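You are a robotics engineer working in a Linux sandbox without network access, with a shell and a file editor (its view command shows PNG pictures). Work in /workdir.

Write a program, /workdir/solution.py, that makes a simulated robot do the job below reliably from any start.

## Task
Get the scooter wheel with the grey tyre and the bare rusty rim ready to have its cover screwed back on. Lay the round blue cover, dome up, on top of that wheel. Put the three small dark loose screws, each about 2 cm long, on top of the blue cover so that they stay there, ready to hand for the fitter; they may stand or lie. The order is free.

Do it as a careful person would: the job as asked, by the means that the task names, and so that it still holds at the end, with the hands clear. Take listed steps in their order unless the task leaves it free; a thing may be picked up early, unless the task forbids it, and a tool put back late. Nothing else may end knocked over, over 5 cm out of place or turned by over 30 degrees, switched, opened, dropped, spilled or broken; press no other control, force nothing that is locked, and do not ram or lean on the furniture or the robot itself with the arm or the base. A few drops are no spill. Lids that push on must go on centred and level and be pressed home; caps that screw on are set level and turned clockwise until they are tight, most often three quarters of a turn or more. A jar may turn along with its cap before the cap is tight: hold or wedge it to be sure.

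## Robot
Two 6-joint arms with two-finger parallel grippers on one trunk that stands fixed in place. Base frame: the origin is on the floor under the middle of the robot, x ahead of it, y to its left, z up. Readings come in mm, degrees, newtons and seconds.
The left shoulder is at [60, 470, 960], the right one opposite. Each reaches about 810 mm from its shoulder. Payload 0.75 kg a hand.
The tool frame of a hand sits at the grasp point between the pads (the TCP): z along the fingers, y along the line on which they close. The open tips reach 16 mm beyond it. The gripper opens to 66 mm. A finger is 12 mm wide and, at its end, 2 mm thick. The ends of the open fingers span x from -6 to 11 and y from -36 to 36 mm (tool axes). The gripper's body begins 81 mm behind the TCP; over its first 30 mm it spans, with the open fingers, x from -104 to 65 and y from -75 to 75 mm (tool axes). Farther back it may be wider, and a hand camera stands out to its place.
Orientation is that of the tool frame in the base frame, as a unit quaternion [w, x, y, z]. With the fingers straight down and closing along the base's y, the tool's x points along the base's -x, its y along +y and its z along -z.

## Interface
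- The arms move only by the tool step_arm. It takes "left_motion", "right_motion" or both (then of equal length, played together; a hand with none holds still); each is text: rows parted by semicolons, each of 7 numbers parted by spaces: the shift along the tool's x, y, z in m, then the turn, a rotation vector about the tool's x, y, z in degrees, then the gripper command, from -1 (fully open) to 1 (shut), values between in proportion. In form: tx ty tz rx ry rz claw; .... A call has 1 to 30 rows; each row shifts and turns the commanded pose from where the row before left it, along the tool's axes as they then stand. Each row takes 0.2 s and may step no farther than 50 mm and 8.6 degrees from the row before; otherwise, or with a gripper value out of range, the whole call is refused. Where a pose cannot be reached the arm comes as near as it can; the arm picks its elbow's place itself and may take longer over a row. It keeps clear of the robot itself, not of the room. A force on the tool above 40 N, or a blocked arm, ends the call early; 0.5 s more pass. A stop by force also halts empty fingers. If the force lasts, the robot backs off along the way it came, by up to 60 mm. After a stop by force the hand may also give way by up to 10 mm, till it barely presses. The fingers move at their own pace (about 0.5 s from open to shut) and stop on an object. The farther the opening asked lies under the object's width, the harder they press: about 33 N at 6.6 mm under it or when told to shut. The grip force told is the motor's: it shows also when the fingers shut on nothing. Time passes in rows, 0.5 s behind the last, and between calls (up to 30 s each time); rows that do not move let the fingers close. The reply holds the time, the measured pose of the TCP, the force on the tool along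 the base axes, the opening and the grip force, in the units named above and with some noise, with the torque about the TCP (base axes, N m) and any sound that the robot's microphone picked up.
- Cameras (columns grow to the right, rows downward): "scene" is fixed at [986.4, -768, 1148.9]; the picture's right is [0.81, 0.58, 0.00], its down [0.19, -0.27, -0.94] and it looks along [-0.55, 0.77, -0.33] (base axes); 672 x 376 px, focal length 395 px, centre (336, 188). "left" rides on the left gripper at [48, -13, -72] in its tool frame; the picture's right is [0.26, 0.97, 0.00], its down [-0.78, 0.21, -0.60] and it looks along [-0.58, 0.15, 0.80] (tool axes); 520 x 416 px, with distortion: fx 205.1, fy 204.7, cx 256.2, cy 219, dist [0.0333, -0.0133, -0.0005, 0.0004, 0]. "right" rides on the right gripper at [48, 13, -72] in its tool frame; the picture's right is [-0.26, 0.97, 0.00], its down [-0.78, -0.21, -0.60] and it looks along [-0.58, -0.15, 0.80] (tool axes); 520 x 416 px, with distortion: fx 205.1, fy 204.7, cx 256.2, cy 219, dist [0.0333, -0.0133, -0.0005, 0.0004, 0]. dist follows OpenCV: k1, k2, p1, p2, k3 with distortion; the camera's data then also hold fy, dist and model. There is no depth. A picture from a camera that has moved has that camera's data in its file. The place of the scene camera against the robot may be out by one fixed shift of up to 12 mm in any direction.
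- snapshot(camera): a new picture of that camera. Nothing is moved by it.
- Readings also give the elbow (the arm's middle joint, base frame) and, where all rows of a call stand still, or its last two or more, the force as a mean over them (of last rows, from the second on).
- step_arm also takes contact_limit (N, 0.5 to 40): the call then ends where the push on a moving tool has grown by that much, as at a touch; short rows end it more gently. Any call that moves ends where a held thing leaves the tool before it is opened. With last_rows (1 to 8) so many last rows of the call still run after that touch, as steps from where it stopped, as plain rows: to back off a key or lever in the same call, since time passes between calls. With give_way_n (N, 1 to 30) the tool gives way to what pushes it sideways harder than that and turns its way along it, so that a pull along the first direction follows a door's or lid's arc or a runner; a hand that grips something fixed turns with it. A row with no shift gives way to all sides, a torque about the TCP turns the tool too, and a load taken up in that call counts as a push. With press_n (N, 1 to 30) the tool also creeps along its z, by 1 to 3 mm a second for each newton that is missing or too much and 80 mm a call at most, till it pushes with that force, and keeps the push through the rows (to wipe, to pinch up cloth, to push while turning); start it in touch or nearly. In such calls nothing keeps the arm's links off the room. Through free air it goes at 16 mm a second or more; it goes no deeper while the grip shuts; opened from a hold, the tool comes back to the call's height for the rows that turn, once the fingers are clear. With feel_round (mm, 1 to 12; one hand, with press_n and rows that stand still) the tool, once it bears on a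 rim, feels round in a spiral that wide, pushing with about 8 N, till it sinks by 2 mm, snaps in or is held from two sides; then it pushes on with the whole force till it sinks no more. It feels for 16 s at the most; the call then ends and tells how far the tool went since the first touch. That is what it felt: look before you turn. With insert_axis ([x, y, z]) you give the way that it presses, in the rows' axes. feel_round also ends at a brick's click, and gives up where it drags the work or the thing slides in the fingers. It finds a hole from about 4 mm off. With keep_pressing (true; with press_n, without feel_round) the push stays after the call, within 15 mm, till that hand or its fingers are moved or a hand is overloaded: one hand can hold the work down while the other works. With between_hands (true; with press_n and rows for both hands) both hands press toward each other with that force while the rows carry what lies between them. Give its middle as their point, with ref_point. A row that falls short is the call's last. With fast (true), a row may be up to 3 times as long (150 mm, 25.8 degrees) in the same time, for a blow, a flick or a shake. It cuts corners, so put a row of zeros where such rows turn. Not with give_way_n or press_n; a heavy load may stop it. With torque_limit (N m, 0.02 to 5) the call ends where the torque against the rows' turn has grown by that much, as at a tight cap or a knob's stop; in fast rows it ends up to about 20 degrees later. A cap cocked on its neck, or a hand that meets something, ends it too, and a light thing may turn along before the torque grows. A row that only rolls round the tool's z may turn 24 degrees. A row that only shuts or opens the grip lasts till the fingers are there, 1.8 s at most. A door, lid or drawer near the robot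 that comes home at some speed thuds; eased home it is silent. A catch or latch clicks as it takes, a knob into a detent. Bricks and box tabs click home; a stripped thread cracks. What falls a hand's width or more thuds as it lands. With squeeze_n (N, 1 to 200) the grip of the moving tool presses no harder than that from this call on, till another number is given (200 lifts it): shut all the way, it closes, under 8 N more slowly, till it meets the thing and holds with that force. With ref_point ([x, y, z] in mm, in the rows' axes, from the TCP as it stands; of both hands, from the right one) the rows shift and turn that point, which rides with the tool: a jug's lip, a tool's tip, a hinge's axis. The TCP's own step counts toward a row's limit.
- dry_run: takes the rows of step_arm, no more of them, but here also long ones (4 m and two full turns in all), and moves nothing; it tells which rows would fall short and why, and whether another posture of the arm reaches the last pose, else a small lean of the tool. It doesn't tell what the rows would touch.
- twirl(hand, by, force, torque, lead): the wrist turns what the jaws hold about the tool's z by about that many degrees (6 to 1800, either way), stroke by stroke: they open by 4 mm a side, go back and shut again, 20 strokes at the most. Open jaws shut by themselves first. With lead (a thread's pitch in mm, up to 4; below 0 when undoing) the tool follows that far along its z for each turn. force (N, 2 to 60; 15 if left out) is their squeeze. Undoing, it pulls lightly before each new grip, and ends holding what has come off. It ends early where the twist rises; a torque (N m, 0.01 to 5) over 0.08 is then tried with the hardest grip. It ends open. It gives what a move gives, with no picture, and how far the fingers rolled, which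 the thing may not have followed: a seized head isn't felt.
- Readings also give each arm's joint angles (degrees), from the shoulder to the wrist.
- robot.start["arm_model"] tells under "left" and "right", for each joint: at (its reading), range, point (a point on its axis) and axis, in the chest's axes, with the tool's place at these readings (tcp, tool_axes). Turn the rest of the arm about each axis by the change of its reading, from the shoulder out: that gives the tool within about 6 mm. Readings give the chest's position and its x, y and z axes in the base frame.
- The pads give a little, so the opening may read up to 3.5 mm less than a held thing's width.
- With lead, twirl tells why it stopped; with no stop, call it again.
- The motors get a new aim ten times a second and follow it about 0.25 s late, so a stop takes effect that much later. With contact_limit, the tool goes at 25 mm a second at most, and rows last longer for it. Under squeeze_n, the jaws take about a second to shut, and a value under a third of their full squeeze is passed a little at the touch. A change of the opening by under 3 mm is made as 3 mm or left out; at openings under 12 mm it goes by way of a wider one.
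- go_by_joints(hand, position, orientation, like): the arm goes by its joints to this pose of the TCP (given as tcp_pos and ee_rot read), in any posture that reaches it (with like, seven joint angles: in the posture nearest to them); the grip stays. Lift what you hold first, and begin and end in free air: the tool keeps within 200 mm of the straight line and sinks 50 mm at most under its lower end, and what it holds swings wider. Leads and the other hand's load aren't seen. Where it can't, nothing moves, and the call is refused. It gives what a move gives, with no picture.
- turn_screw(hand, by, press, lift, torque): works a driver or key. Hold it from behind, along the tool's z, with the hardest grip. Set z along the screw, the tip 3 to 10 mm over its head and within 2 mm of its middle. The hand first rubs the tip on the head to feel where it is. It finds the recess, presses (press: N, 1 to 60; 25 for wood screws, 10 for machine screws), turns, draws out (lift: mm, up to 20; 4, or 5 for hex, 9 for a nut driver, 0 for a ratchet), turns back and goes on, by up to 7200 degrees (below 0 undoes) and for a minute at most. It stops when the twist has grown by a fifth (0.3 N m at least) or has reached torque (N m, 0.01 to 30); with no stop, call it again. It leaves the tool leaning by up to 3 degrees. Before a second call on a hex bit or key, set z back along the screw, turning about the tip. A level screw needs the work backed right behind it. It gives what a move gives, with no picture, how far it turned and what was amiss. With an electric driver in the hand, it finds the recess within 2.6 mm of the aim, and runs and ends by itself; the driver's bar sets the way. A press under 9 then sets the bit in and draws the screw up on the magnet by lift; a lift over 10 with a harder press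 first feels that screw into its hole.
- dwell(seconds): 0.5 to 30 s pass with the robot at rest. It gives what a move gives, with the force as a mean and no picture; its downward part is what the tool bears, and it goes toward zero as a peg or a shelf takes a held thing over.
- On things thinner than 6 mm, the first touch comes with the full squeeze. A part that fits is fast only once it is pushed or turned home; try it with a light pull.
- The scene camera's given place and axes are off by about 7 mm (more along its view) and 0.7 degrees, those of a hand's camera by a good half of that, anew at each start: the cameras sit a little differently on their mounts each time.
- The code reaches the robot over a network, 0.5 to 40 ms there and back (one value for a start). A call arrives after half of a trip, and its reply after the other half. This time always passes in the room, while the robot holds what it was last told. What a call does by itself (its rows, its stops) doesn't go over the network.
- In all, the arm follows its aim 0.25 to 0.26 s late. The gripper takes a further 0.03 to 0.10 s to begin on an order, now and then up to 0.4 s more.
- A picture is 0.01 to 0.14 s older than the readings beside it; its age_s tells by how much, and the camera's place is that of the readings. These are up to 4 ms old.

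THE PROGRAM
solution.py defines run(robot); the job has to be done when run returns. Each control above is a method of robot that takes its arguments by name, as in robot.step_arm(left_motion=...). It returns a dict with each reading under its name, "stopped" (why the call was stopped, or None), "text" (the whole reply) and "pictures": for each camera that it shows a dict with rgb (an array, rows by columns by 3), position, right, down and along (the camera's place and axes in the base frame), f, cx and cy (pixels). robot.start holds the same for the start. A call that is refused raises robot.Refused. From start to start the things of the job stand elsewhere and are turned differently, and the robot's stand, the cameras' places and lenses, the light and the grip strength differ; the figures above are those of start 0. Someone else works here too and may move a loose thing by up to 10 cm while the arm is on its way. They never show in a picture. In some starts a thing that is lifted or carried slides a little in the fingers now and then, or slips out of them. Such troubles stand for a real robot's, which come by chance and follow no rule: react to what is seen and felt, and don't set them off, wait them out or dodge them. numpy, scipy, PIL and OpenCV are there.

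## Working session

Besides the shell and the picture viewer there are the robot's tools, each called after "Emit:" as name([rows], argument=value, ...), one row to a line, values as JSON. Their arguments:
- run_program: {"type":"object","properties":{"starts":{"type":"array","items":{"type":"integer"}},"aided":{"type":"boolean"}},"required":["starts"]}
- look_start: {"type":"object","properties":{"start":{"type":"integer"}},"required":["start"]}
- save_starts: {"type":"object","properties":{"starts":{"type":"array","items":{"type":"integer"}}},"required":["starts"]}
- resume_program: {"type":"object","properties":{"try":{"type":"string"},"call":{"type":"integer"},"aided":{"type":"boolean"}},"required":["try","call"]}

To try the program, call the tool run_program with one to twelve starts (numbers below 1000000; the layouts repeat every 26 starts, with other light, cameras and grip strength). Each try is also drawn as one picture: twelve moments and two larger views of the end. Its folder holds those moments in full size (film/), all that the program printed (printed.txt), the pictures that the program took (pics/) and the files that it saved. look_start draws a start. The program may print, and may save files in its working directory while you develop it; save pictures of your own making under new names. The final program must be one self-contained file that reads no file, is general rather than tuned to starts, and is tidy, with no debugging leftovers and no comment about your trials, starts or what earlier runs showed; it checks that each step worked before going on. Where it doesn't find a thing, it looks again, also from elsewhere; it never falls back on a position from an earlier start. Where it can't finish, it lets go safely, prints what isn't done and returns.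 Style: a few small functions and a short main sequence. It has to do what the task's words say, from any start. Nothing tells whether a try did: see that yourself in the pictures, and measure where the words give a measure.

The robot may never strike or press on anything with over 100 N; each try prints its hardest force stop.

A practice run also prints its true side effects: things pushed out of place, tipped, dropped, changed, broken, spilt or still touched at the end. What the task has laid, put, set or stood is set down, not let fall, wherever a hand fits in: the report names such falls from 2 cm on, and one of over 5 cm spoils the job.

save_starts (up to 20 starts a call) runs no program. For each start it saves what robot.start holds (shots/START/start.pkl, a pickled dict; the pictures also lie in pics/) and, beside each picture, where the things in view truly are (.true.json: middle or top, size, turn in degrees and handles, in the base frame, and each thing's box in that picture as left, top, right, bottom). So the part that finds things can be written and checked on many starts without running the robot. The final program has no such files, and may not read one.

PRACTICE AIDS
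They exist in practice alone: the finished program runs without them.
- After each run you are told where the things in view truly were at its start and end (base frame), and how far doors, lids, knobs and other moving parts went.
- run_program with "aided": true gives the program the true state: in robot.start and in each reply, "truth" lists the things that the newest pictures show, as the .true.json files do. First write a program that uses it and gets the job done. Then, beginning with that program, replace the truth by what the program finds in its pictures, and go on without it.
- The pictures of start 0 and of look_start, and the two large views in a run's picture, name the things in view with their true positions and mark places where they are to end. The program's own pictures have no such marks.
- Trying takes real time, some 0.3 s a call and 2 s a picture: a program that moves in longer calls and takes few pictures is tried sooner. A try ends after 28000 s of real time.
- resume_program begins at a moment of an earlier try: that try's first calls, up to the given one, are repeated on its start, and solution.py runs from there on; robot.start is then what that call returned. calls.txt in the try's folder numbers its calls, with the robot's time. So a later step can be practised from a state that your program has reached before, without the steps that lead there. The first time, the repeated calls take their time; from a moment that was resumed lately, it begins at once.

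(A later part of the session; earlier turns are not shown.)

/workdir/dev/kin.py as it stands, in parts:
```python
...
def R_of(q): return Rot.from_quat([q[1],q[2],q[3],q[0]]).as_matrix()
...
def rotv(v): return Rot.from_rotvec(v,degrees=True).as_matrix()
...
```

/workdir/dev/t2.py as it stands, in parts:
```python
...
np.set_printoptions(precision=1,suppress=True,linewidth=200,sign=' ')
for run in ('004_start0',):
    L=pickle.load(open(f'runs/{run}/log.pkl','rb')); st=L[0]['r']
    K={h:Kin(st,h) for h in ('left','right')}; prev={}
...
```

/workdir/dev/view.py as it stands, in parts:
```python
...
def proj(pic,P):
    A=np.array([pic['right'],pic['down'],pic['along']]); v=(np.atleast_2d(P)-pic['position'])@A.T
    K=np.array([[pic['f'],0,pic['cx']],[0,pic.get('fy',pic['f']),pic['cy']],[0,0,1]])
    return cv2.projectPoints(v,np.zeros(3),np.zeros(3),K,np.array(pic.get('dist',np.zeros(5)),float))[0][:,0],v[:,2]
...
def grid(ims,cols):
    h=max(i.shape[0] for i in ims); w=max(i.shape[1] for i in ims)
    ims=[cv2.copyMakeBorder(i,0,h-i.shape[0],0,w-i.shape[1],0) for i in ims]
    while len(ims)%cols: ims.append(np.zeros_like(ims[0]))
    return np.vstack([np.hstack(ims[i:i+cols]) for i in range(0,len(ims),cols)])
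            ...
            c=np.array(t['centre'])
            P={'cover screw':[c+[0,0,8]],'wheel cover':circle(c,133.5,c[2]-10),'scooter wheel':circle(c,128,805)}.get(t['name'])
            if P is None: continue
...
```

View /workdir/dev/z.png

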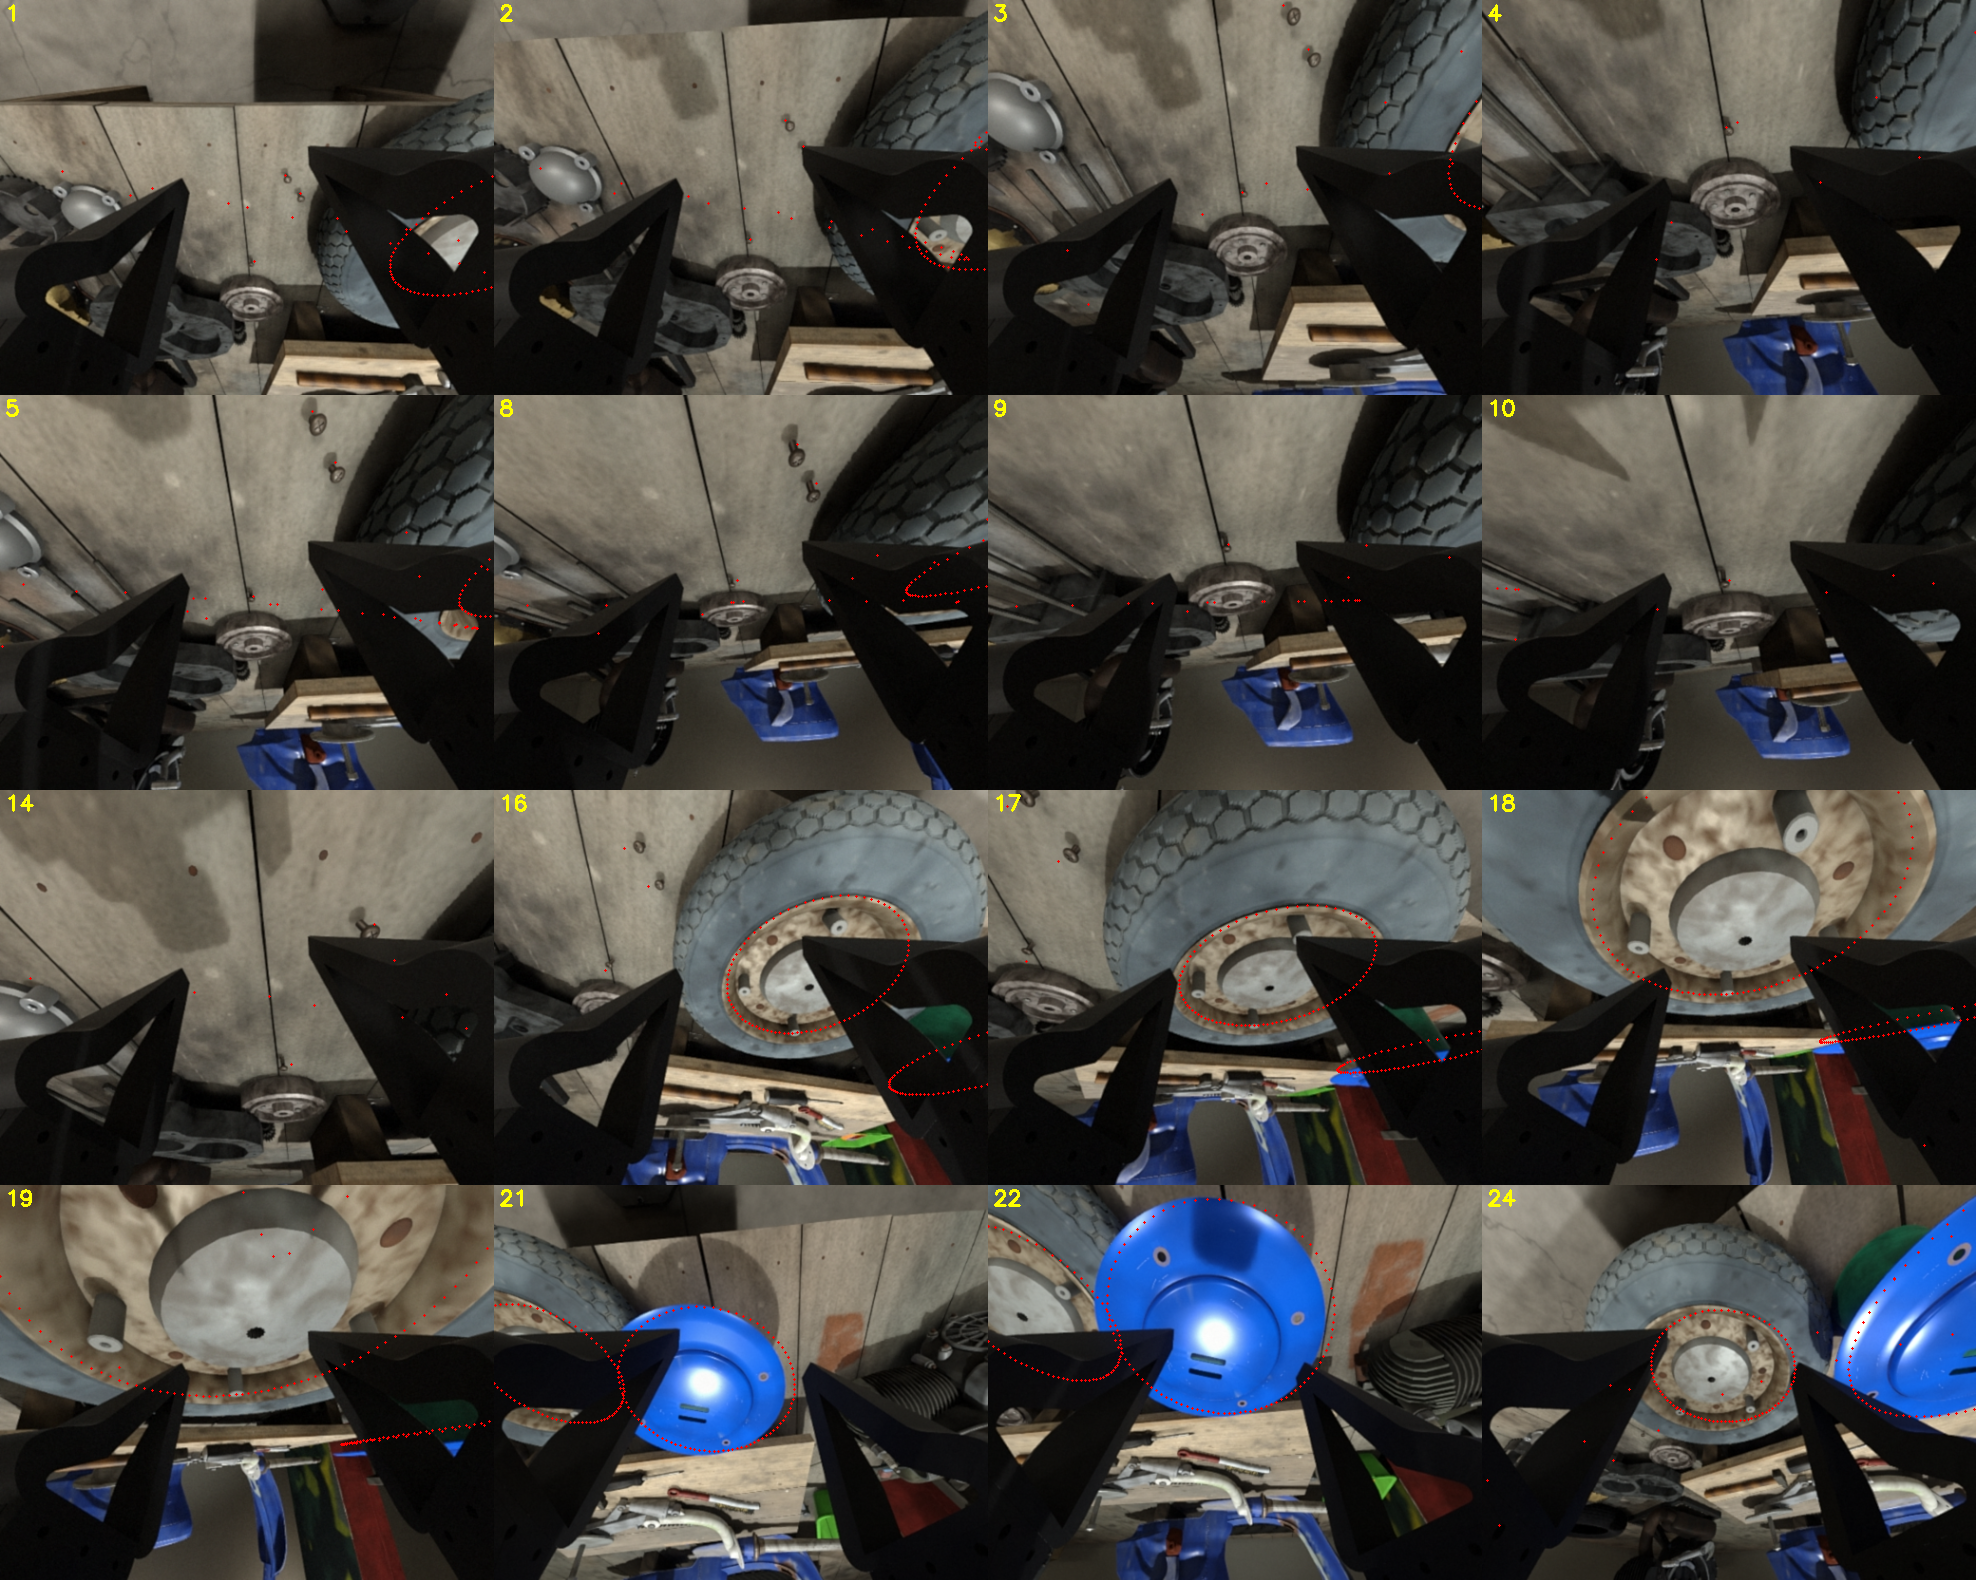

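```bash
cd /workdir; cat > dev/t3.py <<'E'
import sys; sys.path.insert(0,'dev')
from view import *
ims=[]
for run in ('004_start0','004_start3','004_start5'):
    L=pickle.load(open(f'runs/{run}/log.pkl','rb')); S=[e for e in L if e['tag']=='snap']
    n=0
    for i in (1,2,3,5,6,7,8,10,12,13,14):
        e=S[i]
        for t in e['truth']:
            if t['name']!='cover screw': continue
            (uv,),z=proj(e['pic'],np.array(t['centre']))
            if z>30 and 20<uv[0]<500 and 15<uv[1]<300 and e['pic']['rgb'][int(uv[1])-10:int(uv[1])+10,int(uv[0])-10:int(uv[0])+10].mean()>50 and n<18:
                c=cv2.getRectSubPix(e['pic']['rgb'],(64,64),tuple(uv)); c=cv2.resize(c,None,fx=3.2,fy=3.2,interpolation=cv2.INTER_CUBIC)
                cv2.putText(c,f'{i} {int(np.linalg.norm(np.array(t["centre"])-e["pic"]["position"]))}',(3,14),0,.5,(255,255,0),1); ims.append(c); n+=1
cv2.imwrite('dev/z.png',grid(ims,9)[:,:,::-1])
E
python3 dev/t3.py
```

```text
(no output)
```

View /workdir/dev/z.png

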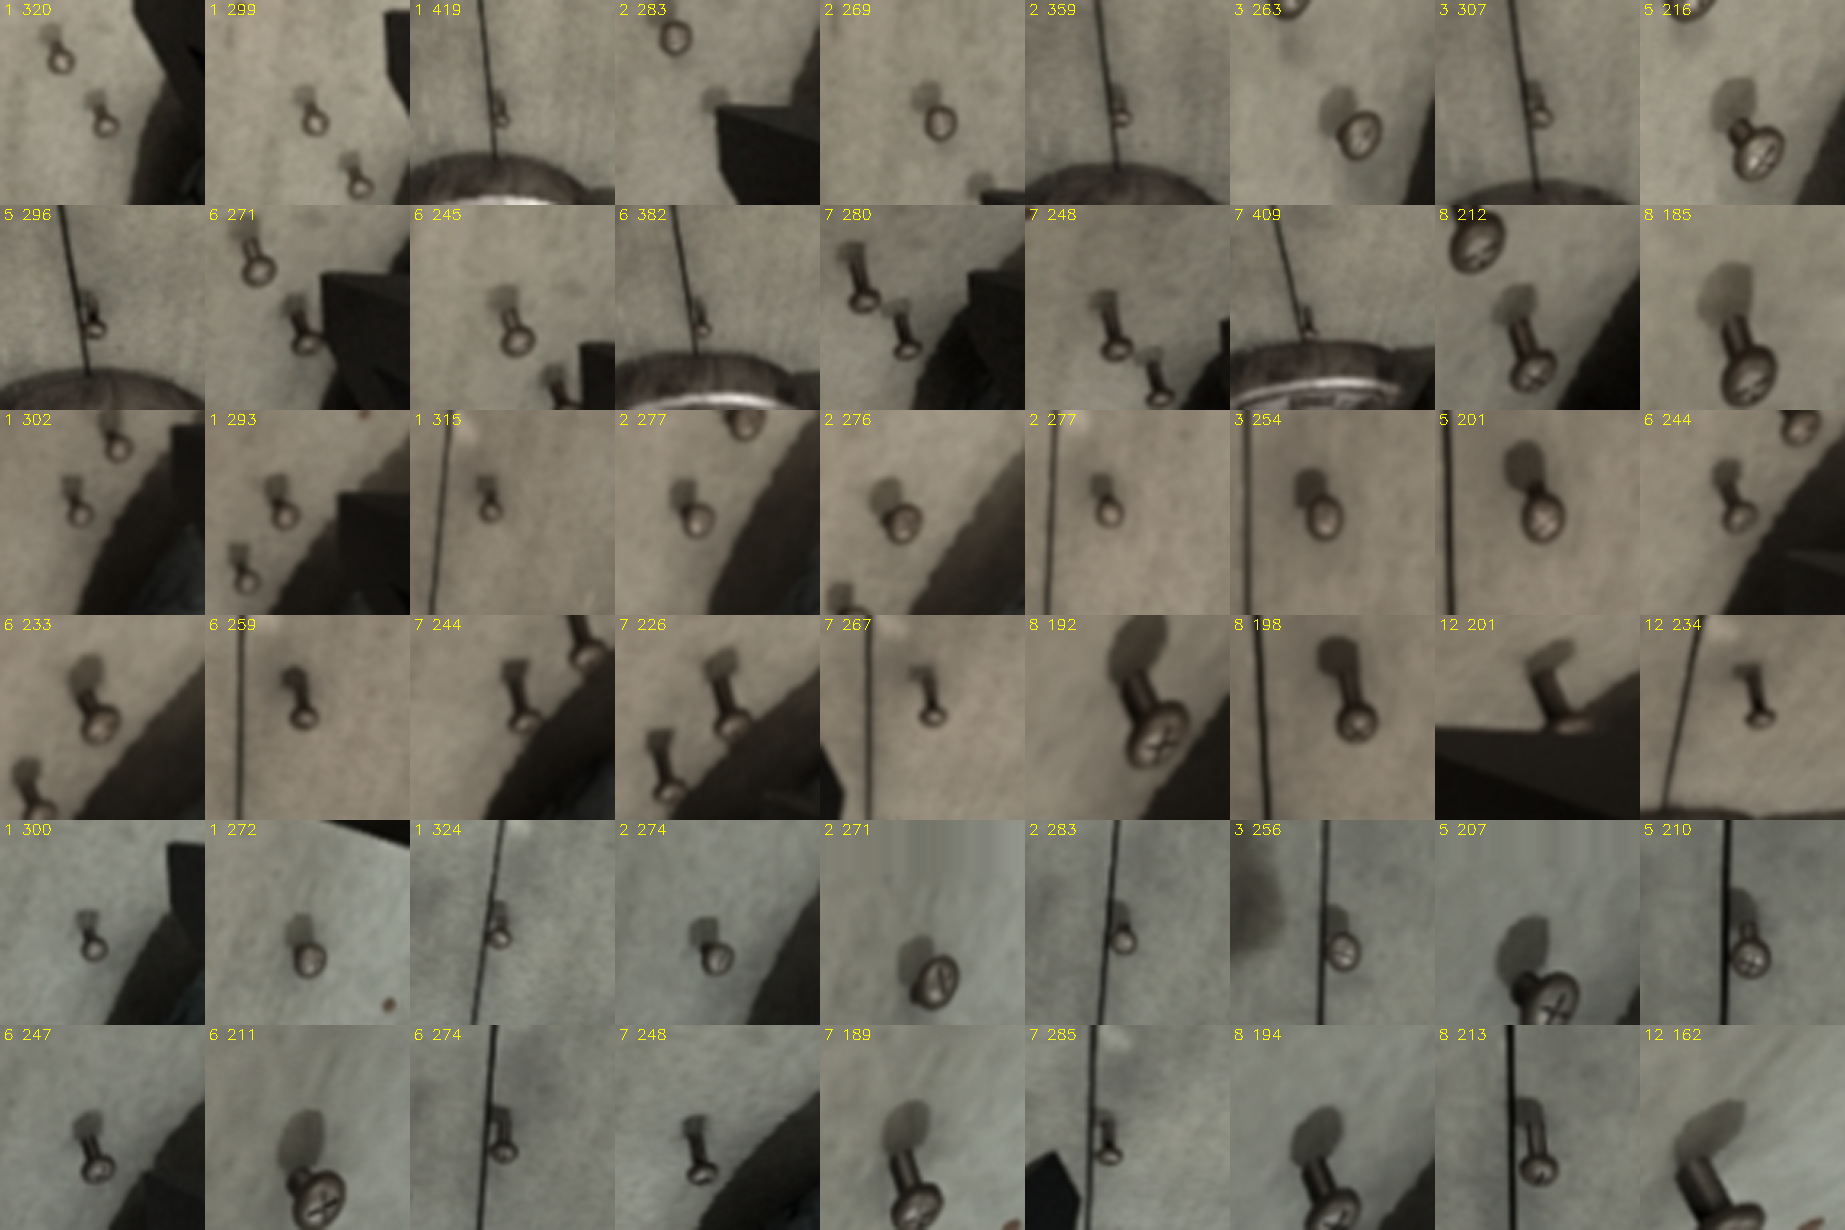

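```bash
cd /workdir; cat > dev/ba.py <<'E'
import sys; sys.path.insert(0,'dev')
from view import *
from kin import *
from scipy.optimize import least_squares
from scipy.sparse import lil_matrix
np.set_printoptions(precision=1,suppress=True,linewidth=200,sign=' ')
def Kd(pic): return np.array([[pic['f'],0,pic['cx']],[0,pic.get('fy',pic['f']),pic['cy']],[0,0,1]]),np.array(pic.get('dist',np.zeros(5)),float)
def axes(pic): return Rot.from_matrix(np.array([pic['right'],pic['down'],pic['along']]).T).as_matrix()
def undist(pic,uv): return cv2.undistortPoints(np.array(uv,float).reshape(-1,1,2),*Kd(pic))[:,0]
def ortho(pic,z,x0,y0,nx,ny,res):
    X,Y=np.meshgrid(x0+res*np.arange(nx),y0+res*np.arange(ny)); P=np.c_[X.ravel(),Y.ravel(),np.full(X.size,z)]
    v=(P-pic['position'])@axes(pic); n=v[:,:2]/np.maximum(v[:,2:],1); r2=np.minimum((n**2).sum(1,keepdims=True),3); d=pic.get('dist',[0,0])
    n=n*(1+d[0]*r2+d[1]*r2*r2); uv=(n*[pic['f'],pic.get('fy',pic['f'])]+[pic['cx'],pic['cy']]).astype(np.float32).reshape(ny,nx,2)
    return cv2.remap(pic['rgb'],uv,None,cv2.INTER_CUBIC),uv
def ringk(res,r=5.3):
    n=int(10/res); X,Y=np.meshgrid(*[np.arange(-n,n+1)*res]*2); d=np.hypot(X,Y)
    a=np.exp(-((d-r)/1.0)**2/2); b=np.exp(-((d-r)/2.5)**2/2); return b/b.sum()-a/a.sum()
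def main(run,hand,idx):
    L=pickle.load(open(f'runs/{run}/log.pkl','rb')); S=[e for e in L if e['tag']=='snap']; S=[S[i] for i in idx]
    scr=[np.array(t['centre']) for t in L[0]['r']['truth'] if t['name']=='cover screw']
    sift=cv2.SIFT_create(contrastThreshold=0.008); F=[]
    dark=np.median([e['pic']['rgb'].max(2) for e in S],0)<45
    mask=(~cv2.dilate(dark.astype(np.uint8),np.ones((13,13))).astype(bool)).astype(np.uint8)
    for e in S:
        g=cv2.cvtColor(e['pic']['rgb'],cv2.COLOR_RGB2GRAY); k,d=sift.detectAndCompute(g,mask)
        F.append((undist(e['pic'],[p.pt for p in k]),d))
    C=[e['pic']['position'] for e in S]; A=[axes(e['pic']) for e in S]
    M=[]
    for i in range(len(S)):
        for j in range(i):
            m=[a for a,b in cv2.BFMatcher().knnMatch(F[i][1],F[j][1],k=2) if a.distance<.75*b.distance]
            if len(m)<15: continue
            a=F[i][0][[x.queryIdx for x in m]]; b=F[j][0][[x.trainIdx for x in m]]
            E,ok=cv2.findEssentialMat(a,b,np.eye(3),cv2.RANSAC,.999,1/205); ok=ok.ravel()>0
            if ok.sum()>=15: M.append((i,j,np.c_[a[ok],np.ones(ok.sum())],np.c_[b[ok],np.ones(ok.sum())]))
    anc=[]
    for i,e in enumerate(S):
        for s in scr:
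            h=s+[0,0,7]; v=h-C[i]
            if hand=='left' or -v[2]/np.linalg.norm(v)<.62 or np.linalg.norm(v)>320: continue
            o,uv=ortho(e['pic'],h[2],h[0]-30,h[1]-30,121,121,.5); g=np.log(o.mean(2)+5)
            if o.mean(2).min()<15: continue
            r=cv2.filter2D(g,-1,ringk(.5)); r[:20]=r[-20:]=r[:,:20]=r[:,-20:]=0; y,x=np.unravel_index(r.argmax(),r.shape)
            if r.max()>.05: anc.append((i,h,undist(e['pic'],[uv[y,x]])[0]))
    print(run,hand,len(M),'pairs',sum(len(m[2]) for m in M),'anchors',len(anc))
    def res(x):
        x=x.reshape(-1,6); Cs=[c+d[:3] for c,d in zip(C,x)]; As=[rotv(d[3:])@a for a,d in zip(A,x)]; out=[]
        for i,j,a,b in M:
            a=a@As[i].T;b=b@As[j].T; t=Cs[i]-Cs[j]; n1=np.cross(t,a); n2=np.cross(t,b)
            out.append(205*(n1*b).sum(1)/np.sqrt((n1**2).sum(1)+(n2**2).sum(1))/.4)
        for i,h,n in anc:
            v=(h-Cs[i])@As[i]; out.append(205*(v[:2]/v[2]-n)/.3)
        out.append((x[:,:3]/8).ravel()); out.append((x[:,3:]/5).ravel())
        return np.concatenate(out)
    x=np.zeros(6*len(S))
    for fs in (10,1): r=least_squares(res,x,loss='soft_l1' if fs>1 else 'cauchy',f_scale=fs,max_nfev=25); x=r.x
    print('median res',np.median(np.abs(r.fun))*.4)
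    for i,(e,d) in enumerate(zip(S,x.reshape(-1,6))):
        R=R_of(e['r'][hand+'_ee_rot']); p=np.array(e['r'][hand+'_tcp_pos']); Q=rotv(d[3:])
        print(idx[i],sum(len(m[2]) for m in M if i in m[:2]),sum(a[0]==i for a in anc),'cam',d[:3],'tcp',d[:3]+(Q-np.eye(3))@(p-C[i]),'rot base',d[3:],'tool',R.T@d[3:],'q',np.array(e['r'][hand+'_joint angles'])[J].round())
if __name__=='__main__':
    for run in sys.argv[1:]: main(run,'right',list(range(0,18)))
E
time python3 dev/ba.py 004_start0 004_start3 004_start5
```

```text
004_start0 right 113 pairs 9521 anchors 11
median res 0.1643757928526066
0 945 0 cam [-0.5 -3.8 -1. ] tcp [-1.  -4.2 -1.3] rot base [-1.8  0.2  2.4] tool [ 1.7  0.8 -2.4] q [ 22.   3.  95.   0.  83.   2.]
1 1584 2 cam [-0.2 -2.4  0.5] tcp [-0.8 -1.9  0.1] rot base [-1.5  0.5  2.9] tool [ 1.4  0.8 -2.9] q [ 12.   4. 113.  -0.  64.   0.]
2 1887 1 cam [-0.8 -2.   2.1] tcp [-1.4 -1.6  1.7] rot base [-1.5  0.6  2.8] tool [ 1.4  0.8 -2.8] q [10. 18. 94. -0. 69.  0.]
3 1212 2 cam [-2.5 -1.5  3.7] tcp [-3.  -1.   3.2] rot base [-1.6  0.6  2.7] tool [ 1.4  0.8 -2.8] q [ 8. 29. 77. -0. 70. -0.]
4 910 0 cam [-4.3 -0.7  4. ] tcp [-4.7  0.6  3.4] rot base [-2.1  0.5  2.7] tool [ 1.1  0.8 -3.2] q [ 7. 33. 76.  0. 53. -0.]
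5 1475 1 cam [-2.2 -1.4  2.4] tcp [-2.7  0.5  1.8] rot base [-1.9  0.6  3.1] tool [ 0.8  0.8 -3.5] q [  8.  19. 105.   0.  38.  -0.]
6 1589 0 cam [-1.1 -2.6  0.2] tcp [-1.6 -0.4 -0.4] rot base [-1.8  0.5  3.3] tool [ 0.6  0.8 -3.6] q [ 11.   3. 128.   0.  31.  -1.]
7 884 0 cam [-1.1 -1.5 -1.3] tcp [-1.8  2.  -2.1] rot base [-2.   0.4  3.4] tool [-0.3  0.8 -3.8] q [ 12.  -2. 149.   2.  -0.  -3.]
8 1257 0 cam [-2.6 -0.8  0.8] tcp [-3.1  2.4 -0. ] rot base [-2.1  0.5  3.2] tool [-0.1  0.8 -3.8] q [ 10.  11. 129.  -1.   6.   1.]
9 1068 0 cam [-3.9 -0.8  2.8] tcp [-4.3  2.4  2. ] rot base [-2.1  0.5  3.1] tool [-0.   0.8 -3.7] q [  8.  25. 106.   0.  14.  -0.]
10 711 0 cam [-3.2  0.   3.4] tcp [-3.6  3.3  2.6] rot base [-2.1  0.5  3.2] tool [-0.2  0.8 -3.8] q [  8.  32. 106.   2.   8.  -2.]
11 688 0 cam [-2.   0.3  1.9] tcp [-2.3  4.2  1.1] rot base [-1.6  0.6  3.5] tool [-0.6  0.8 -3.8] q [  6.  22. 130.  -2.  -4.   2.]
12 594 0 cam [-1.1  0.4  0.6] tcp [-1.4  4.6 -0.3] rot base [-1.4  0.7  3.6] tool [-0.9  0.8 -3.7] q [  6.  13. 147.   1. -13.  -1.]
13 653 0 cam [ 0.9 -1.1  1.9] tcp [ 0.4  1.2  1.3] rot base [-1.3  0.7  3.6] tool [ 0.6  0.8 -3.7] q [  6.  14. 130.  -0.  26.  -0.]
14 855 0 cam [-0.1 -0.8  3.5] tcp [-0.5  1.2  3. ] rot base [-1.4  0.7  3.4] tool [ 0.7  0.8 -3.6] q [  6.  24. 112.  -0.  34.   0.]
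15 2011 2 cam [-2.1 -2.2  1. ] tcp [-2.6 -1.4  0.5] rot base [-1.7  0.6  2.9] tool [ 1.2  0.8 -3. ] q [  9.  12. 100.  -0.  61.   0.]
16 561 2 cam [-0.5 -5.1  1.6] tcp [-1.2 -5.   0.9] rot base [-2.2 -0.2  2.6] tool [ 1.5  1.  -2.9] q [31. 19. 84.  0. 68. -0.]
17 158 1 cam [-0.5 -6.6  0.7] tcp [-1.6 -5.3  0.1] rot base [-2.2 -0.6  2.8] tool [ 0.9  0.8 -3.4] q [ 36.  15. 103.   0.  39.  -0.]
004_start3 right 117 pairs 10911 anchors 15
median res 0.1405139644850967
0 1220 0 cam [-1.6  1.1  8.3] tcp [-2.   4.4  8.3] rot base [ 1.2  0.2  2.1] tool [-1.1 -0.3 -2.1] q [23.  4. 95. -0. 83.  3.]
1 1759 2 cam [-0.4  0.2  7.6] tcp [-1.   2.8  7.6] rot base [ 1.   0.2  1.6] tool [-1.  -0.2 -1.6] q [ 26.  10. 105.  -0.  66.   0.]
2 2270 3 cam [-0.5 -1.3  7.5] tcp [-0.9  1.6  7.5] rot base [ 1.1  0.1  1.8] tool [-1.1 -0.3 -1.8] q [22. 22. 87.  0. 72. -0.]
3 1349 1 cam [-1.3 -2.7  7.9] tcp [-1.5  0.2  8.1] rot base [ 0.9 -0.1  2. ] tool [-1.  -0.4 -1.9] q [19. 34. 68. -0. 74.  0.]
4 902 0 cam [-2.4 -4.9  7.9] tcp [-2.4 -2.5  8.3] rot base [ 0.2 -0.3  1.8] tool [-0.7 -0.4 -1.6] q [17. 37. 68. -0. 56.  0.]
5 1621 1 cam [-1.7 -3.7  7.3] tcp [-1.6 -2.1  7.7] rot base [ 0.1 -0.3  1.3] tool [-0.3 -0.3 -1.3] q [20. 23. 99. -0. 40.  0.]
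6 2098 3 cam [-1.6 -2.2  7.3] tcp [-1.7 -1.   7.6] rot base [-0.1 -0.3  1.1] tool [-0.1 -0.2 -1.2] q [ 25.   8. 121.   0.  32.  -0.]
7 1356 0 cam [-2.  -3.6  6.3] tcp [-1.8 -3.7  6.8] rot base [-1.1 -0.8  0.5] tool [ 0.9 -0.2 -1.1] q [ 28.   4. 142.   2.   1.  -2.]
8 1375 1 cam [-2.3 -5.4  6.3] tcp [-2.1 -5.2  7. ] rot base [-1.  -0.7  0.6] tool [ 0.7 -0.3 -1.2] q [  22.   15.  123.    0.    7.    0.]
9 1074 0 cam [-3.  -6.   6.7] tcp [-2.8 -5.4  7.3] rot base [-0.9 -0.6  0.8] tool [ 0.5 -0.3 -1.2] q [ 18.  29. 100.   0.  17.  -0.]
10 740 0 cam [-2.5 -7.   6.6] tcp [-2.3 -6.7  7.3] rot base [-1.1 -0.6  0.6] tool [ 0.7 -0.3 -1.2] q [ 18.  35. 100.   0.  11.  -0.]
11 755 0 cam [-2.5 -5.9  6.4] tcp [-2.2 -6.2  7.1] rot base [-1.3 -0.7  0.3] tool [ 1.  -0.3 -1. ] q [ 18.  24. 125.   1.  -2.  -1.]
12 843 0 cam [-2.1 -6.1  6.1] tcp [-1.7 -6.5  6.9] rot base [-1.4 -0.8  0.3] tool [ 1.2 -0.3 -1.1] q [ 22.  16. 142.   1. -10.  -1.]
13 974 0 cam [-0.8 -2.7  7.1] tcp [-0.7 -1.7  7.4] rot base [ 0.  -0.3  1. ] tool [-0.1 -0.3 -1. ] q [ 22.  17. 125.  -0.  29.   0.]
14 832 0 cam [-1.  -3.5  7.2] tcp [-0.9 -2.1  7.5] rot base [ 0.2 -0.3  1.1] tool [-0.3 -0.3 -1.1] q [ 18.  27. 107.  -0.  37.   0.]
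15 2021 3 cam [-1.3 -1.2  8. ] tcp [-1.6  1.3  8.2] rot base [ 0.7 -0.   1.7] tool [-0.8 -0.3 -1.6] q [22. 17. 94.  0. 62. -0.]
16 457 1 cam [ 0.   0.6  6. ] tcp [-1.7  2.9  5.9] rot base [ 0.5  0.5  2. ] tool [-1.  -0.  -1.8] q [ 44.  23.  78.   0.  70.   0.]
17 176 0 cam [-1.  -0.   0.3] tcp [-2.1  1.3  0.2] rot base [-0.1  0.   1.3] tool [-0.5  0.1 -1.2] q [48. 20. 95. -0. 42.  0.]
004_start5 right 116 pairs 10558 anchors 11
median res 0.1415389605326486
0 1229 0 cam [-0.6  0.6  3.1] tcp [-2.3  2.   2.1] rot base [-1.   1.1  3.3] tool [ 0.7  1.4 -3.3] q [22.  4. 95. -0. 83.  2.]
1 1828 2 cam [-0.1 -1.6  3.6] tcp [-2.1 -0.   2.6] rot base [-1.1  1.1  3.5] tool [ 0.5  1.5 -3.5] q [ 26.  10. 105.   0.  65.  -0.]
2 2181 2 cam [-0.9 -1.2  4. ] tcp [-2.8  0.4  2.9] rot base [-1.   1.2  3.4] tool [ 0.5  1.5 -3.4] q [22. 23. 87.  0. 71. -0.]
3 1201 1 cam [-2.2 -0.9  3.2] tcp [-3.9  0.8  2.1] rot base [-1.2  1.1  3.4] tool [ 0.5  1.4 -3.4] q [19. 34. 67.  0. 74. -0.]
4 769 0 cam [-3.9 -1.4  1.5] tcp [-5.2  1.1  0.2] rot base [-1.8  0.8  3.5] tool [ 0.3  1.3 -3.8] q [17. 37. 68. -0. 55.  0.]
5 1446 0 cam [-2.4 -2.3  1.7] tcp [-4.1  0.3  0.3] rot base [-1.8  0.9  3.7] tool [ 0.2  1.4 -3.9] q [20. 23. 99. -0. 40.  0.]
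6 2038 2 cam [-1.2 -2.7  1.4] tcp [-3.2 -0.3 -0.1] rot base [-1.8  0.8  3.7] tool [ 0.1  1.5 -3.9] q [ 25.   8. 121.  -0.  33.  -0.]
7 1270 1 cam [-2.5 -1.4 -1.1] tcp [-4.5  1.9 -2.8] rot base [-2.4  0.4  3.7] tool [-0.4  1.5 -4.1] q [ 28.   4. 142.   0.   1.  -0.]
8 1349 0 cam [-2.8 -2.3 -0.8] tcp [-4.4  1.  -2.4] rot base [-2.4  0.6  3.5] tool [-0.3  1.4 -4. ] q [ 22.  15. 124.  -2.   7.   1.]
9 994 0 cam [-3.5 -2.3 -0.5] tcp [-4.8  1.1 -2.1] rot base [-2.5  0.7  3.5] tool [-0.2  1.4 -4.1] q [ 18.  28. 100.   0.  18.  -1.]
10 721 0 cam [-3.7 -2.3 -0.1] tcp [-5.   1.1 -1.7] rot base [-2.6  0.7  3.6] tool [-0.1  1.4 -4.2] q [ 18.  34. 100.   0.  11.  -0.]
11 669 0 cam [-2.8 -2.4 -0.1] tcp [-4.1  0.9 -1.6] rot base [-2.4  0.7  3.6] tool [-0.2  1.4 -4.1] q [ 18.  24. 126.   1.  -2.  -1.]
12 696 0 cam [-1.8 -3.5 -0.6] tcp [-3.5  0.1 -2.2] rot base [-2.3  0.6  3.7] tool [-0.4  1.4 -4.1] q [ 22.  15. 142.   1. -10.  -1.]
13 835 0 cam [-0.8 -3.   3.2] tcp [-2.8 -0.6  1.8] rot base [-1.3  1.   3.8] tool [ 0.2  1.5 -3.9] q [ 22.  17. 125.   0.  29.  -0.]
14 835 0 cam [-1.5 -2.4  3.5] tcp [-3.1 -0.1  2.3] rot base [-1.3  1.   3.7] tool [ 0.4  1.4 -3.8] q [ 19.  27. 107.  -0.  37.   0.]
15 2347 2 cam [-1.7 -1.6  2.8] tcp [-3.5  0.3  1.6] rot base [-1.3  1.   3.5] tool [ 0.4  1.4 -3.6] q [ 22.  16.  94.   0.  63.   0.]
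16 531 1 cam [ 1.1 -4.4  0.4] tcp [-1.5 -3.4 -1.1] rot base [-1.7  0.7  3.4] tool [ 0.2  1.6 -3.5] q [44. 23. 77.  0. 71. -0.]
17 177 0 cam [ 1.5 -6.3 -1.4] tcp [-1.3 -4.7 -3.1] rot base [-2.   0.1  3.4] tool [-0.1  1.6 -3.7] q [ 48.  20.  95.   0.  42.   0.]
real	1m22.553s
user	1m43.570s
sys	0m0.643s
```

```bash
cd /workdir; mkdir -p src; cat > src/a_motion.py <<'E'
import cv2
import numpy as np
from scipy.optimize import least_squares
from scipy.spatial.transform import Rotation

UP = np.array([0.0, 0.0, 1.0])


class Trouble(Exception):
    """A step could not be done."""


def unit(v):
    return v / np.linalg.norm(v, axis=-1, keepdims=True)


def turn(vector):
    """Rotation matrix of a rotation vector in degrees."""
    return Rotation.from_rotvec(vector, degrees=True).as_matrix()


def turn_vector(matrix):
    return Rotation.from_matrix(matrix).as_rotvec(degrees=True)


def heading(yaw):
    return np.array([np.cos(np.radians(yaw)), np.sin(np.radians(yaw)), 0.0])


def yaw_of(v):
    return np.degrees(np.arctan2(v[1], v[0]))


def attitude(yaw, lean=0.0, roll=0.0):
    """Tool axes with the fingers leaning from straight down toward the heading yaw."""
    return turn([0, 0, yaw]) @ turn([0, -lean, 0]) @ np.diag([-1.0, 1.0, -1.0]) @ turn([0, 0, roll])


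class Arm:
    """One arm: its kinematics, and moves that make up for the friction in its joints."""

    JOINTS = [0, 1, 3, 4, 5, 6]
    # Degrees by which each joint stands beyond its command when it rises and when it falls.
    LAG = np.array([[-0.2, 0.3, -0.2, -0.15, -0.3, -0.15], [0.2, 1.9, 0.8, 0.15, 0.4, 0.15]])

    def __init__(self, robot, hand):
        self.robot, self.hand, self.reply = robot, hand, robot.start
        model, chest = robot.start["arm_model"][hand], np.array(robot.start["chest position"])
        self.rest, self.limits, points, axes = (np.array(model[k])[self.JOINTS] for k in ("at", "range", "point", "axis"))
        self.points, self.axes, self.shoulder = points + chest, unit(axes), points[1] + chest
        self.tool = np.array(model["tcp"]) + chest, Rotation.from_matrix(np.transpose(model["tool_axes"])).as_matrix()
        self.lag, self.opening = self.LAG.copy(), 66.0
        self.command = self.forward(self.rest - self.LAG.mean(0))[:2]

    def read(self, name):
        return np.array(self.reply[f"{self.hand}_{name}"])

    def pose(self):
        return self.read("tcp_pos"), Rotation.from_quat(np.roll(self.read("ee_rot"), -1)).as_matrix()

    def joints(self):
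        return self.inverse(*self.pose(), self.read("joint angles")[self.JOINTS], strict=False)

    def forward(self, q):
        """Place and axes of the tool at joint angles q, and their Jacobian."""
        R, t, axes, points = np.eye(3), np.zeros(3), [], []
        for axis, point, Q in zip(self.axes, self.points, turn(self.axes * (q - self.rest)[:, None])):
            axes.append(R @ axis)
            points.append(R @ point + t)
            t, R = t + R @ (point - Q @ point), R @ Q
        p = R @ self.tool[0] + t
        return p, R @ self.tool[1], np.vstack([np.radians(np.cross(axes, p - points)).T, np.transpose(axes)])

    def inverse(self, p, R, seed, strict=True):
        """Joint angles near seed for a pose; if strict, None where it is out of reach."""
        q = np.array(seed, float)
        for _ in range(60):
            here, axes, jacobian = self.forward(q)
            miss = np.r_[p - here, turn_vector(R @ axes.T)]
            if np.abs(miss[:3]).max() < 0.02 and np.abs(miss[3:]).max() < 0.1:
                return q
            step = np.linalg.solve(jacobian.T @ jacobian + 0.003 * np.eye(6), jacobian.T @ miss)
            q = np.clip(q + step * min(1, 15 / (np.abs(step).max() + 1e-9)), self.limits[:, 0] + 3, self.limits[:, 1] - 3)
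        return None if strict else q

    def send(self, poses, **options):
        """Command the poses, one a row."""
        for first in range(0, len(poses), 30):
            rows = []
            for p, R in poses[first:first + 30]:
                was, axes = self.command
                row = [*(axes.T @ (p - was) / 1000), *turn_vector(axes.T @ R), 1 - self.opening / 33]
                rows.append(" ".join(f"{v:.6f}" for v in row))
                self.command = p, R
            self.reply = self.robot.step_arm(**{self.hand + "_motion": ";".join(rows)}, **options)
            if self.reply["stopped"]:
                self.command = self.pose()
                return False
        return True

    def follow(self, poses, learn=True, **options):
        """Lead the tool through closely spaced poses, each joint commanded ahead by its lag."""
        q = start = self.joints()
        lag = q - self.inverse(*self.command, q, strict=False)
        side, commands = np.full(6, -1), []
        for p, R in poses:
            goal = self.inverse(p, R, q)
            if goal is None:
                raise Trouble(f"the {self.hand} hand cannot reach {p.round()}")
            side = np.where(np.abs(goal - q) > 0.03, goal < q, side)
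            lag = np.where(side >= 0, self.lag[side, range(6)], lag)
            q = goal
            commands.append(self.forward(q - lag)[:2])
        if not self.send(commands + commands[-1:], **options):
            return False
        now = self.joints()
        gain = np.where(np.abs(now - start) < 0.03, 1.6, 1.0)
        for j in np.flatnonzero((side >= 0) & learn):
            nominal = self.LAG[side[j], j]
            self.lag[side[j], j] = np.clip(lag[j] + gain[j] * (now[j] - q[j]), nominal - 1.5, nominal + 1.5)
        return True

    def move(self, p, R=None, pace=20.0, **options):
        """Straight move, by at most pace mm a row."""
        here, axes = self.pose()
        swing = np.zeros(3) if R is None else turn_vector(axes.T @ R)
        count = int(np.ceil(max(np.linalg.norm(p - here) / pace, np.linalg.norm(swing) / min(4, pace / 3), 1)))
        shares = np.arange(1, count + 1) / count
        shares = np.r_[shares[:-1], 1 - 0.4 / count, 1 - 0.1 / count, 1] if count > 1 else shares
        return self.follow([(here + s * (p - here), axes @ turn(s * swing)) for s in shares], **options)

    def settle(self, p, R, within=1.0, pace=20.0):
        """Move, and correct until the tool is within that many mm."""
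        for _ in range(8):
            self.move(p, R, pace)
            if np.linalg.norm(self.pose()[0] - p) < within:
                break

    def jump(self, p, R, seed):
        """Go through free air by the joints, into the posture nearest to seed."""
        q = self.inverse(p, R, seed)
        if q is None:
            raise Trouble(f"the {self.hand} hand cannot reach {p.round()}")
        self.command = self.forward(q - self.LAG.mean(0))[:2]
        quaternion = np.roll(Rotation.from_matrix(self.command[1]).as_quat(), 1)
        self.reply = self.robot.go_by_joints(hand=self.hand, position=self.command[0].tolist(),
                                             orientation=quaternion.tolist(), like=np.insert(q, 2, 0).tolist())

    def grip(self, opening, rows=4, **options):
        """Set the fingers to an opening in mm; returns the opening that they come to."""
        self.opening = opening
        self.send([self.command] * rows, **options)
        return float(self.read("finger_gap"))
E
cat > dev/spy.py <<'E'


# ---- practice-only recorder
import pickle
LOG=[]
class Spy:
    def __init__(s,robot): s._r=robot; s.start=robot.start; s.Refused=robot.Refused; s.last=robot.start; LOG.append(dict(tag='start',r=robot.start))
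    def __getattr__(s,name):
        def call(**kw):
            r=getattr(s._r,name)(**kw)
            if name=='snapshot': LOG.append(dict(tag='snap',hand=kw['camera'],r=s.last,pic=r['pictures'][kw['camera']],truth=r.get('truth')))
            elif name!='dry_run':
                s.last=r; LOG.append(dict(tag=name,kw=kw,r=r))
                odd=[l for l in r['text'].split('\n') if any(w in l for w in ('reach','sound','stop','slip','left the','heard'))]
                if odd or r['stopped']: print('   !!',len(LOG)-1,r['time'],r['stopped'],odd)
            return r
        return call
def things(r,name): return [np.array(x['centre']) for x in r['truth'] if x['name']==name]
def tell(r,*names): print('   truth',[(x['name'],x['centre'],x['tilt'],x['yaw']) for x in r.get('truth') or [] if x['name'] in names])
_run=globals().get('run')
def run(robot):
    np.set_printoptions(precision=1,suppress=True,linewidth=200)
    try: (globals().get('experiment') or _run)(Spy(robot))
    finally: pickle.dump(LOG,open('log.pkl','wb'))
E
cat > dev/e2.py <<'E'
def experiment(robot):
    A=Arm(robot,'right'); B=Arm(robot,'left')
    W=things(robot.start,'scooter wheel')[0]; C=things(robot.start,'wheel cover')[0]
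    rng=np.random.default_rng(0)
    A.move(np.array([420,-400,950.]),attitude(20,10))
    for base,R in [((500,-400,800),attitude(40,30)),((650,-380,800),attitude(10,30)),((W[0]-30,W[1]-30,880),attitude(45,35))]:
        A.move(np.array([*base[:2],900.]),R)
        for k in range(7):
            p=np.array(base)+rng.uniform(-1,1,3)*[12,12,3,3,3,20,3][k]; s=''
            for i in range(7):
                A.move(p,R,pace=10); e=A.pose()[0]-p; s+=str(e)
                if np.linalg.norm(e)<0.7: break
            print(s,turn_vector(A.pose()[1]@R.T))
        print(A.lag.round(2).tolist())
        A.move(np.array([*base[:2],900.]),R)
    A.move(np.array([400,-380,1000.]),attitude(20,10))
    B.move(C+[-90,40,170],attitude(-22,5)); robot.snapshot(camera='left')
    d=heading(-47); R=attitude(-47,90,-90)
    B.move(C-d*190+[0,0,170])
    B.jump(C-d*190+[0,0,130],R,[0,20,130,-50,-60,90]); print(B.joints()); robot.snapshot(camera='left')
    for dz in (70,35,10,-3):
        B.settle(C-d*175+[0,0,dz],R); print(B.joints(),B.pose()[0]-C); robot.snapshot(camera='left')
    robot.snapshot(camera='scene')
E
cat src/a_motion.py dev/e2.py dev/spy.py > solution.py
```

```text
(no output)
```

Emit:
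run_program(starts=[7], aided=true)

```text
start 7: the program ran to its end; ended at 146 s after 115 calls; force stops 0; side effects: none; picture: runs/005_start7/film.png
truly, at the start (base frame, mm): wheel cover middle [550.0, 340.0, 901.0], turned -90.0 degrees; scooter wheel middle [520.0, 30.0, 767.0], turned -90.0 degrees; cover screw middle [516.0, -233.0, 730.0], turned 141.0 degrees; cover screw middle [442.0, -210.0, 730.0], turned -170.0 degrees; cover screw middle [592.0, -287.0, 730.0], turned 142.0 degrees; spark plug middle [691.0, 651.0, 926.0], turned -90.0 degrees; old engine middle [736.0, 844.0, 852.0], turned -90.0 degrees
truly, at the end (base frame, mm): wheel cover middle [550.0, 340.0, 901.0], turned -90.0 degrees; scooter wheel middle [520.0, 30.0, 767.0], turned -90.0 degrees; cover screw middle [516.0, -233.0, 730.0], turned 141.0 degrees; cover screw middle [442.0, -210.0, 730.0], turned -170.0 degrees; cover screw middle [592.0, -287.0, 730.0], turned 142.0 degrees; grease tin middle [550.0, 340.0, 809.0], turned -90.0 degrees; spark plug middle [691.0, 651.0, 926.0], turned -90.0 degrees; clutch cover middle [506.0, -567.0, 740.0], turned -90.0 degrees; clutch bell middle [509.0, -686.0, 740.0], turned -90.0 degrees; old engine middle [736.0, 844.0, 852.0], turned -90.0 degrees
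[ 0.  -1.4 -1.4][ 0.   0.5 -1.1][ 0.1  0.  -0.6] [ 0.7  0.4 -1. ]
[ 0.  -0.4  0.6][-1.  -0.3 -0.1][ 1.3  0.5 -0.3][-0.1  0.2 -0.2] [0.1 0.  0.2]
[-0.   0.1 -0.5] [ 0.1  0.1 -0.1]
[-0.   0.   0.7] [-0.1 -0.2  0.3]
[ 0.8 -0.1 -0.3][-0.4 -0.9  0.1][-1.3  1.5 -0.7][0.8 0.2 0.2][1.1 0.3 0.9][-1.5 -0.7 -0.8][ 1.8 -0.5  1.5] [-0.2 -0.3 -0.4]
[ 0.1 -1.   0.9][0.4 0.3 0.9][-0.5  0.5 -0.5][ 1.  -0.   0.2][0.5 0.3 0.5][-1.1  1.9 -0.2][ 0.4 -0.4 -0.4] [ 0.2  0.1 -0.6]
[-0.5  0.1  0.6][ 0.7 -0.6 -0.2][-0.3 -1.5 -0.9][-0.8 -0.8  0. ][-0.6 -0.  -0.3] [-0.5 -0.3  1.1]
[[-0.14, 0.31, 0.12, 0.08, -0.4, -0.27], [0.07, 2.2, 0.83, -0.72, -0.28, 0.22]]
[-0.3  0.   0.3] [-0.2  0.4 -0.1]
[-0.4 -1.3  0.1][1.3 0.2 0.9][-2.1 -0.3 -3. ][-1.5 -0.8 -0.9][ 1.7 -0.   1.1][0.6 0.4 0.1][-0.8  0.2 -0. ] [0.1 0.1 0.1]
[-0.8 -0.5  0.4][ 1.3 -0.3  0.2][2.1 0.6 1.1][-0.1  0.2 -1.1][-1.1 -0.  -1.8][-0.4 -0.6 -0.9][ 0.9 -0.1  0.7] [ 0.  -0.2  0.1]
[-0.  -0.   0.2] [0.  0.1 0.1]
[-0.1 -0.4 -0.4] [-0.2  0.1  0.2]
[-1.1 -0.2 -1.6][-0.6  0.  -0.4][2.6 0.  2.5][0.1 0.7 0.9][1.3 0.1 1.7][-0.1 -0.4 -0.5] [-0.1  0.3 -0. ]
[-1.3  0.5 -0.9][-0.4 -0.1 -0.7][-0.1 -0.6  0.3] [0.  0.1 0.1]
[[-0.26, 0.6, -0.05, -0.15, 0.24, 0.36], [0.11, 2.82, 0.39, -0.17, 0.29, -0.24]]
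[ 2.  -1.6  1.2][-0.8  0.7 -0.4][-1.2  1.1 -0.6][-0.9  1.1 -0.3][-0.1 -1.5 -0.5][ 1.2 -1.8  0.3][ 0.8 -0.2  0.1] [-0.1 -0.5  0.3]
[-1.2  1.9 -0.4][ 0.3 -0.4 -0.6][-0.3  0.2  0.3] [-0.2  0.   0.2]
[ 1.2 -0.5 -0. ][-0.7  0.3 -0.3][-1.6  1.3  0.2][-0.2  1.1 -0.4][1.3 0.8 0.9][ 0.9 -0.5  0.1][-0.5 -0.3 -0.5] [-0.1  0.1 -0. ]
[-1.  -0.4 -0.2][2.6 0.7 1.5][ 1.5 -1.5  0.2][-0.5 -0.6  0. ][-1.7  1.4  0. ][-1.2 -0.4 -2.5][ 0.1 -1.2 -1.7] [-0.4  0.1 -0.1]
[0.8 0.8 1.9][ 0.3 -0.1  0.5] [-0.1 -0.5  0.3]
[-0.8  0.1 -0.3][ 0.3 -0.5  0. ] [-0.1  0.  -0. ]
[-0.   0.   0.9][0.5 1.4 1.6][0.3 1.5 1.4][-1.1 -0.5 -1.2][ 0.7 -1.   0.2][1.1 0.6 2.8][-0.8 -0.4 -0.2] [-0.2  0.2 -0. ]
[[-0.19, 0.62, -0.1, -0.4, 0.16, -0.03], [0.11, 3.03, 0.64, 0.18, 0.29, -0.31]]
[-34.4   1.9 135.3 -83.7 -84.  130.8]
[-31.6  14.7 137.1 -79.9 -84.9 117.9] [-119.8  128.    70.2]
[-31.6  21.9 136.8 -79.5 -85.8 110.8] [-118.8  128.4   35. ]
[-31.6  27.5 136.1 -79.2 -87.1 106.1] [-119.4  127.7   10.4]
[-31.6  30.3 135.5 -79.1 -87.3 104. ] [-119.   128.    -2.4]
```

```bash
cd /workdir; python3 dev/view.py 005_start7 "range(7)" 4 0.95 n; cp dev/z.png dev/z1.png; cat > dev/e3.py <<'E'
def experiment(robot):
    A=Arm(robot,'right')
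    A.move(np.array([420,-400,950.]),attitude(20,10))
    A.move(np.array([560,-380,900.]),attitude(20,30))
    A.move(np.array([560,-380,820.]),attitude(20,30))
    c=A.inverse(*A.command,A.joints(),strict=False); c0=c.copy()
    st=np.array([.05,.15,.1,0,.08,0])
    out=[]
    def go(d,rows=1,rest=1):
        nonlocal c
        A.send([A.forward(c+d*(i+1)/rows)[:2] for i in range(rows)]+[A.forward(c+d)[:2]]*rest); c=c+d
        out.append((c-c0,A.joints()-c0,A.pose()[0]))
    for s,n in ((1,12),(-1,25),(1,25)):
        for i in range(n): go(s*st)
    for rows in (1,4,10):
        for s in (-1,1,-1,1):
            go(s*st*18,rows)
    A.reply=robot.dwell(seconds=3); out.append((c-c0,A.joints()-c0,A.pose()[0]))
    pickle.dump(out,open('out.pkl','wb'))
E
cat src/a_motion.py dev/e3.py dev/spy.py > solution.py
```

```text
(no output)
```

Emit:
run_program(starts=[7])

```text
start 7: the program ran to its end; ended at 92 s after 78 calls; force stops 0; side effects: none; picture: runs/006_start7/film.png
truly, at the start (base frame, mm): wheel cover middle [550.0, 340.0, 901.0], turned -90.0 degrees; scooter wheel middle [520.0, 30.0, 767.0], turned -90.0 degrees; cover screw middle [516.0, -233.0, 730.0], turned 141.0 degrees; cover screw middle [442.0, -210.0, 730.0], turned -170.0 degrees; cover screw middle [592.0, -287.0, 730.0], turned 142.0 degrees; spark plug middle [691.0, 651.0, 926.0], turned -90.0 degrees; old engine middle [736.0, 844.0, 852.0], turned -90.0 degrees
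truly, at the end (base frame, mm): wheel cover middle [550.0, 340.0, 901.0], turned -90.0 degrees; scooter wheel middle [520.0, 30.0, 767.0], turned -90.0 degrees; cover screw middle [516.0, -233.0, 730.0], turned 141.0 degrees; cover screw middle [442.0, -210.0, 730.0], turned -170.0 degrees; cover screw middle [592.0, -287.0, 730.0], turned 142.0 degrees; brake drum middle [762.0, -291.0, 738.0], turned -90.0 degrees; crankcase half middle [751.0, -485.0, 759.0], turned -90.0 degrees; gear shaft middle [925.0, -324.0, 742.0], turned -90.0 degrees; spark plug middle [691.0, 651.0, 926.0], turned -90.0 degrees; old engine middle [736.0, 844.0, 852.0], turned -90.0 degrees; hammer middle [836.0, -77.0, 861.0], turned -93.0 degrees
```

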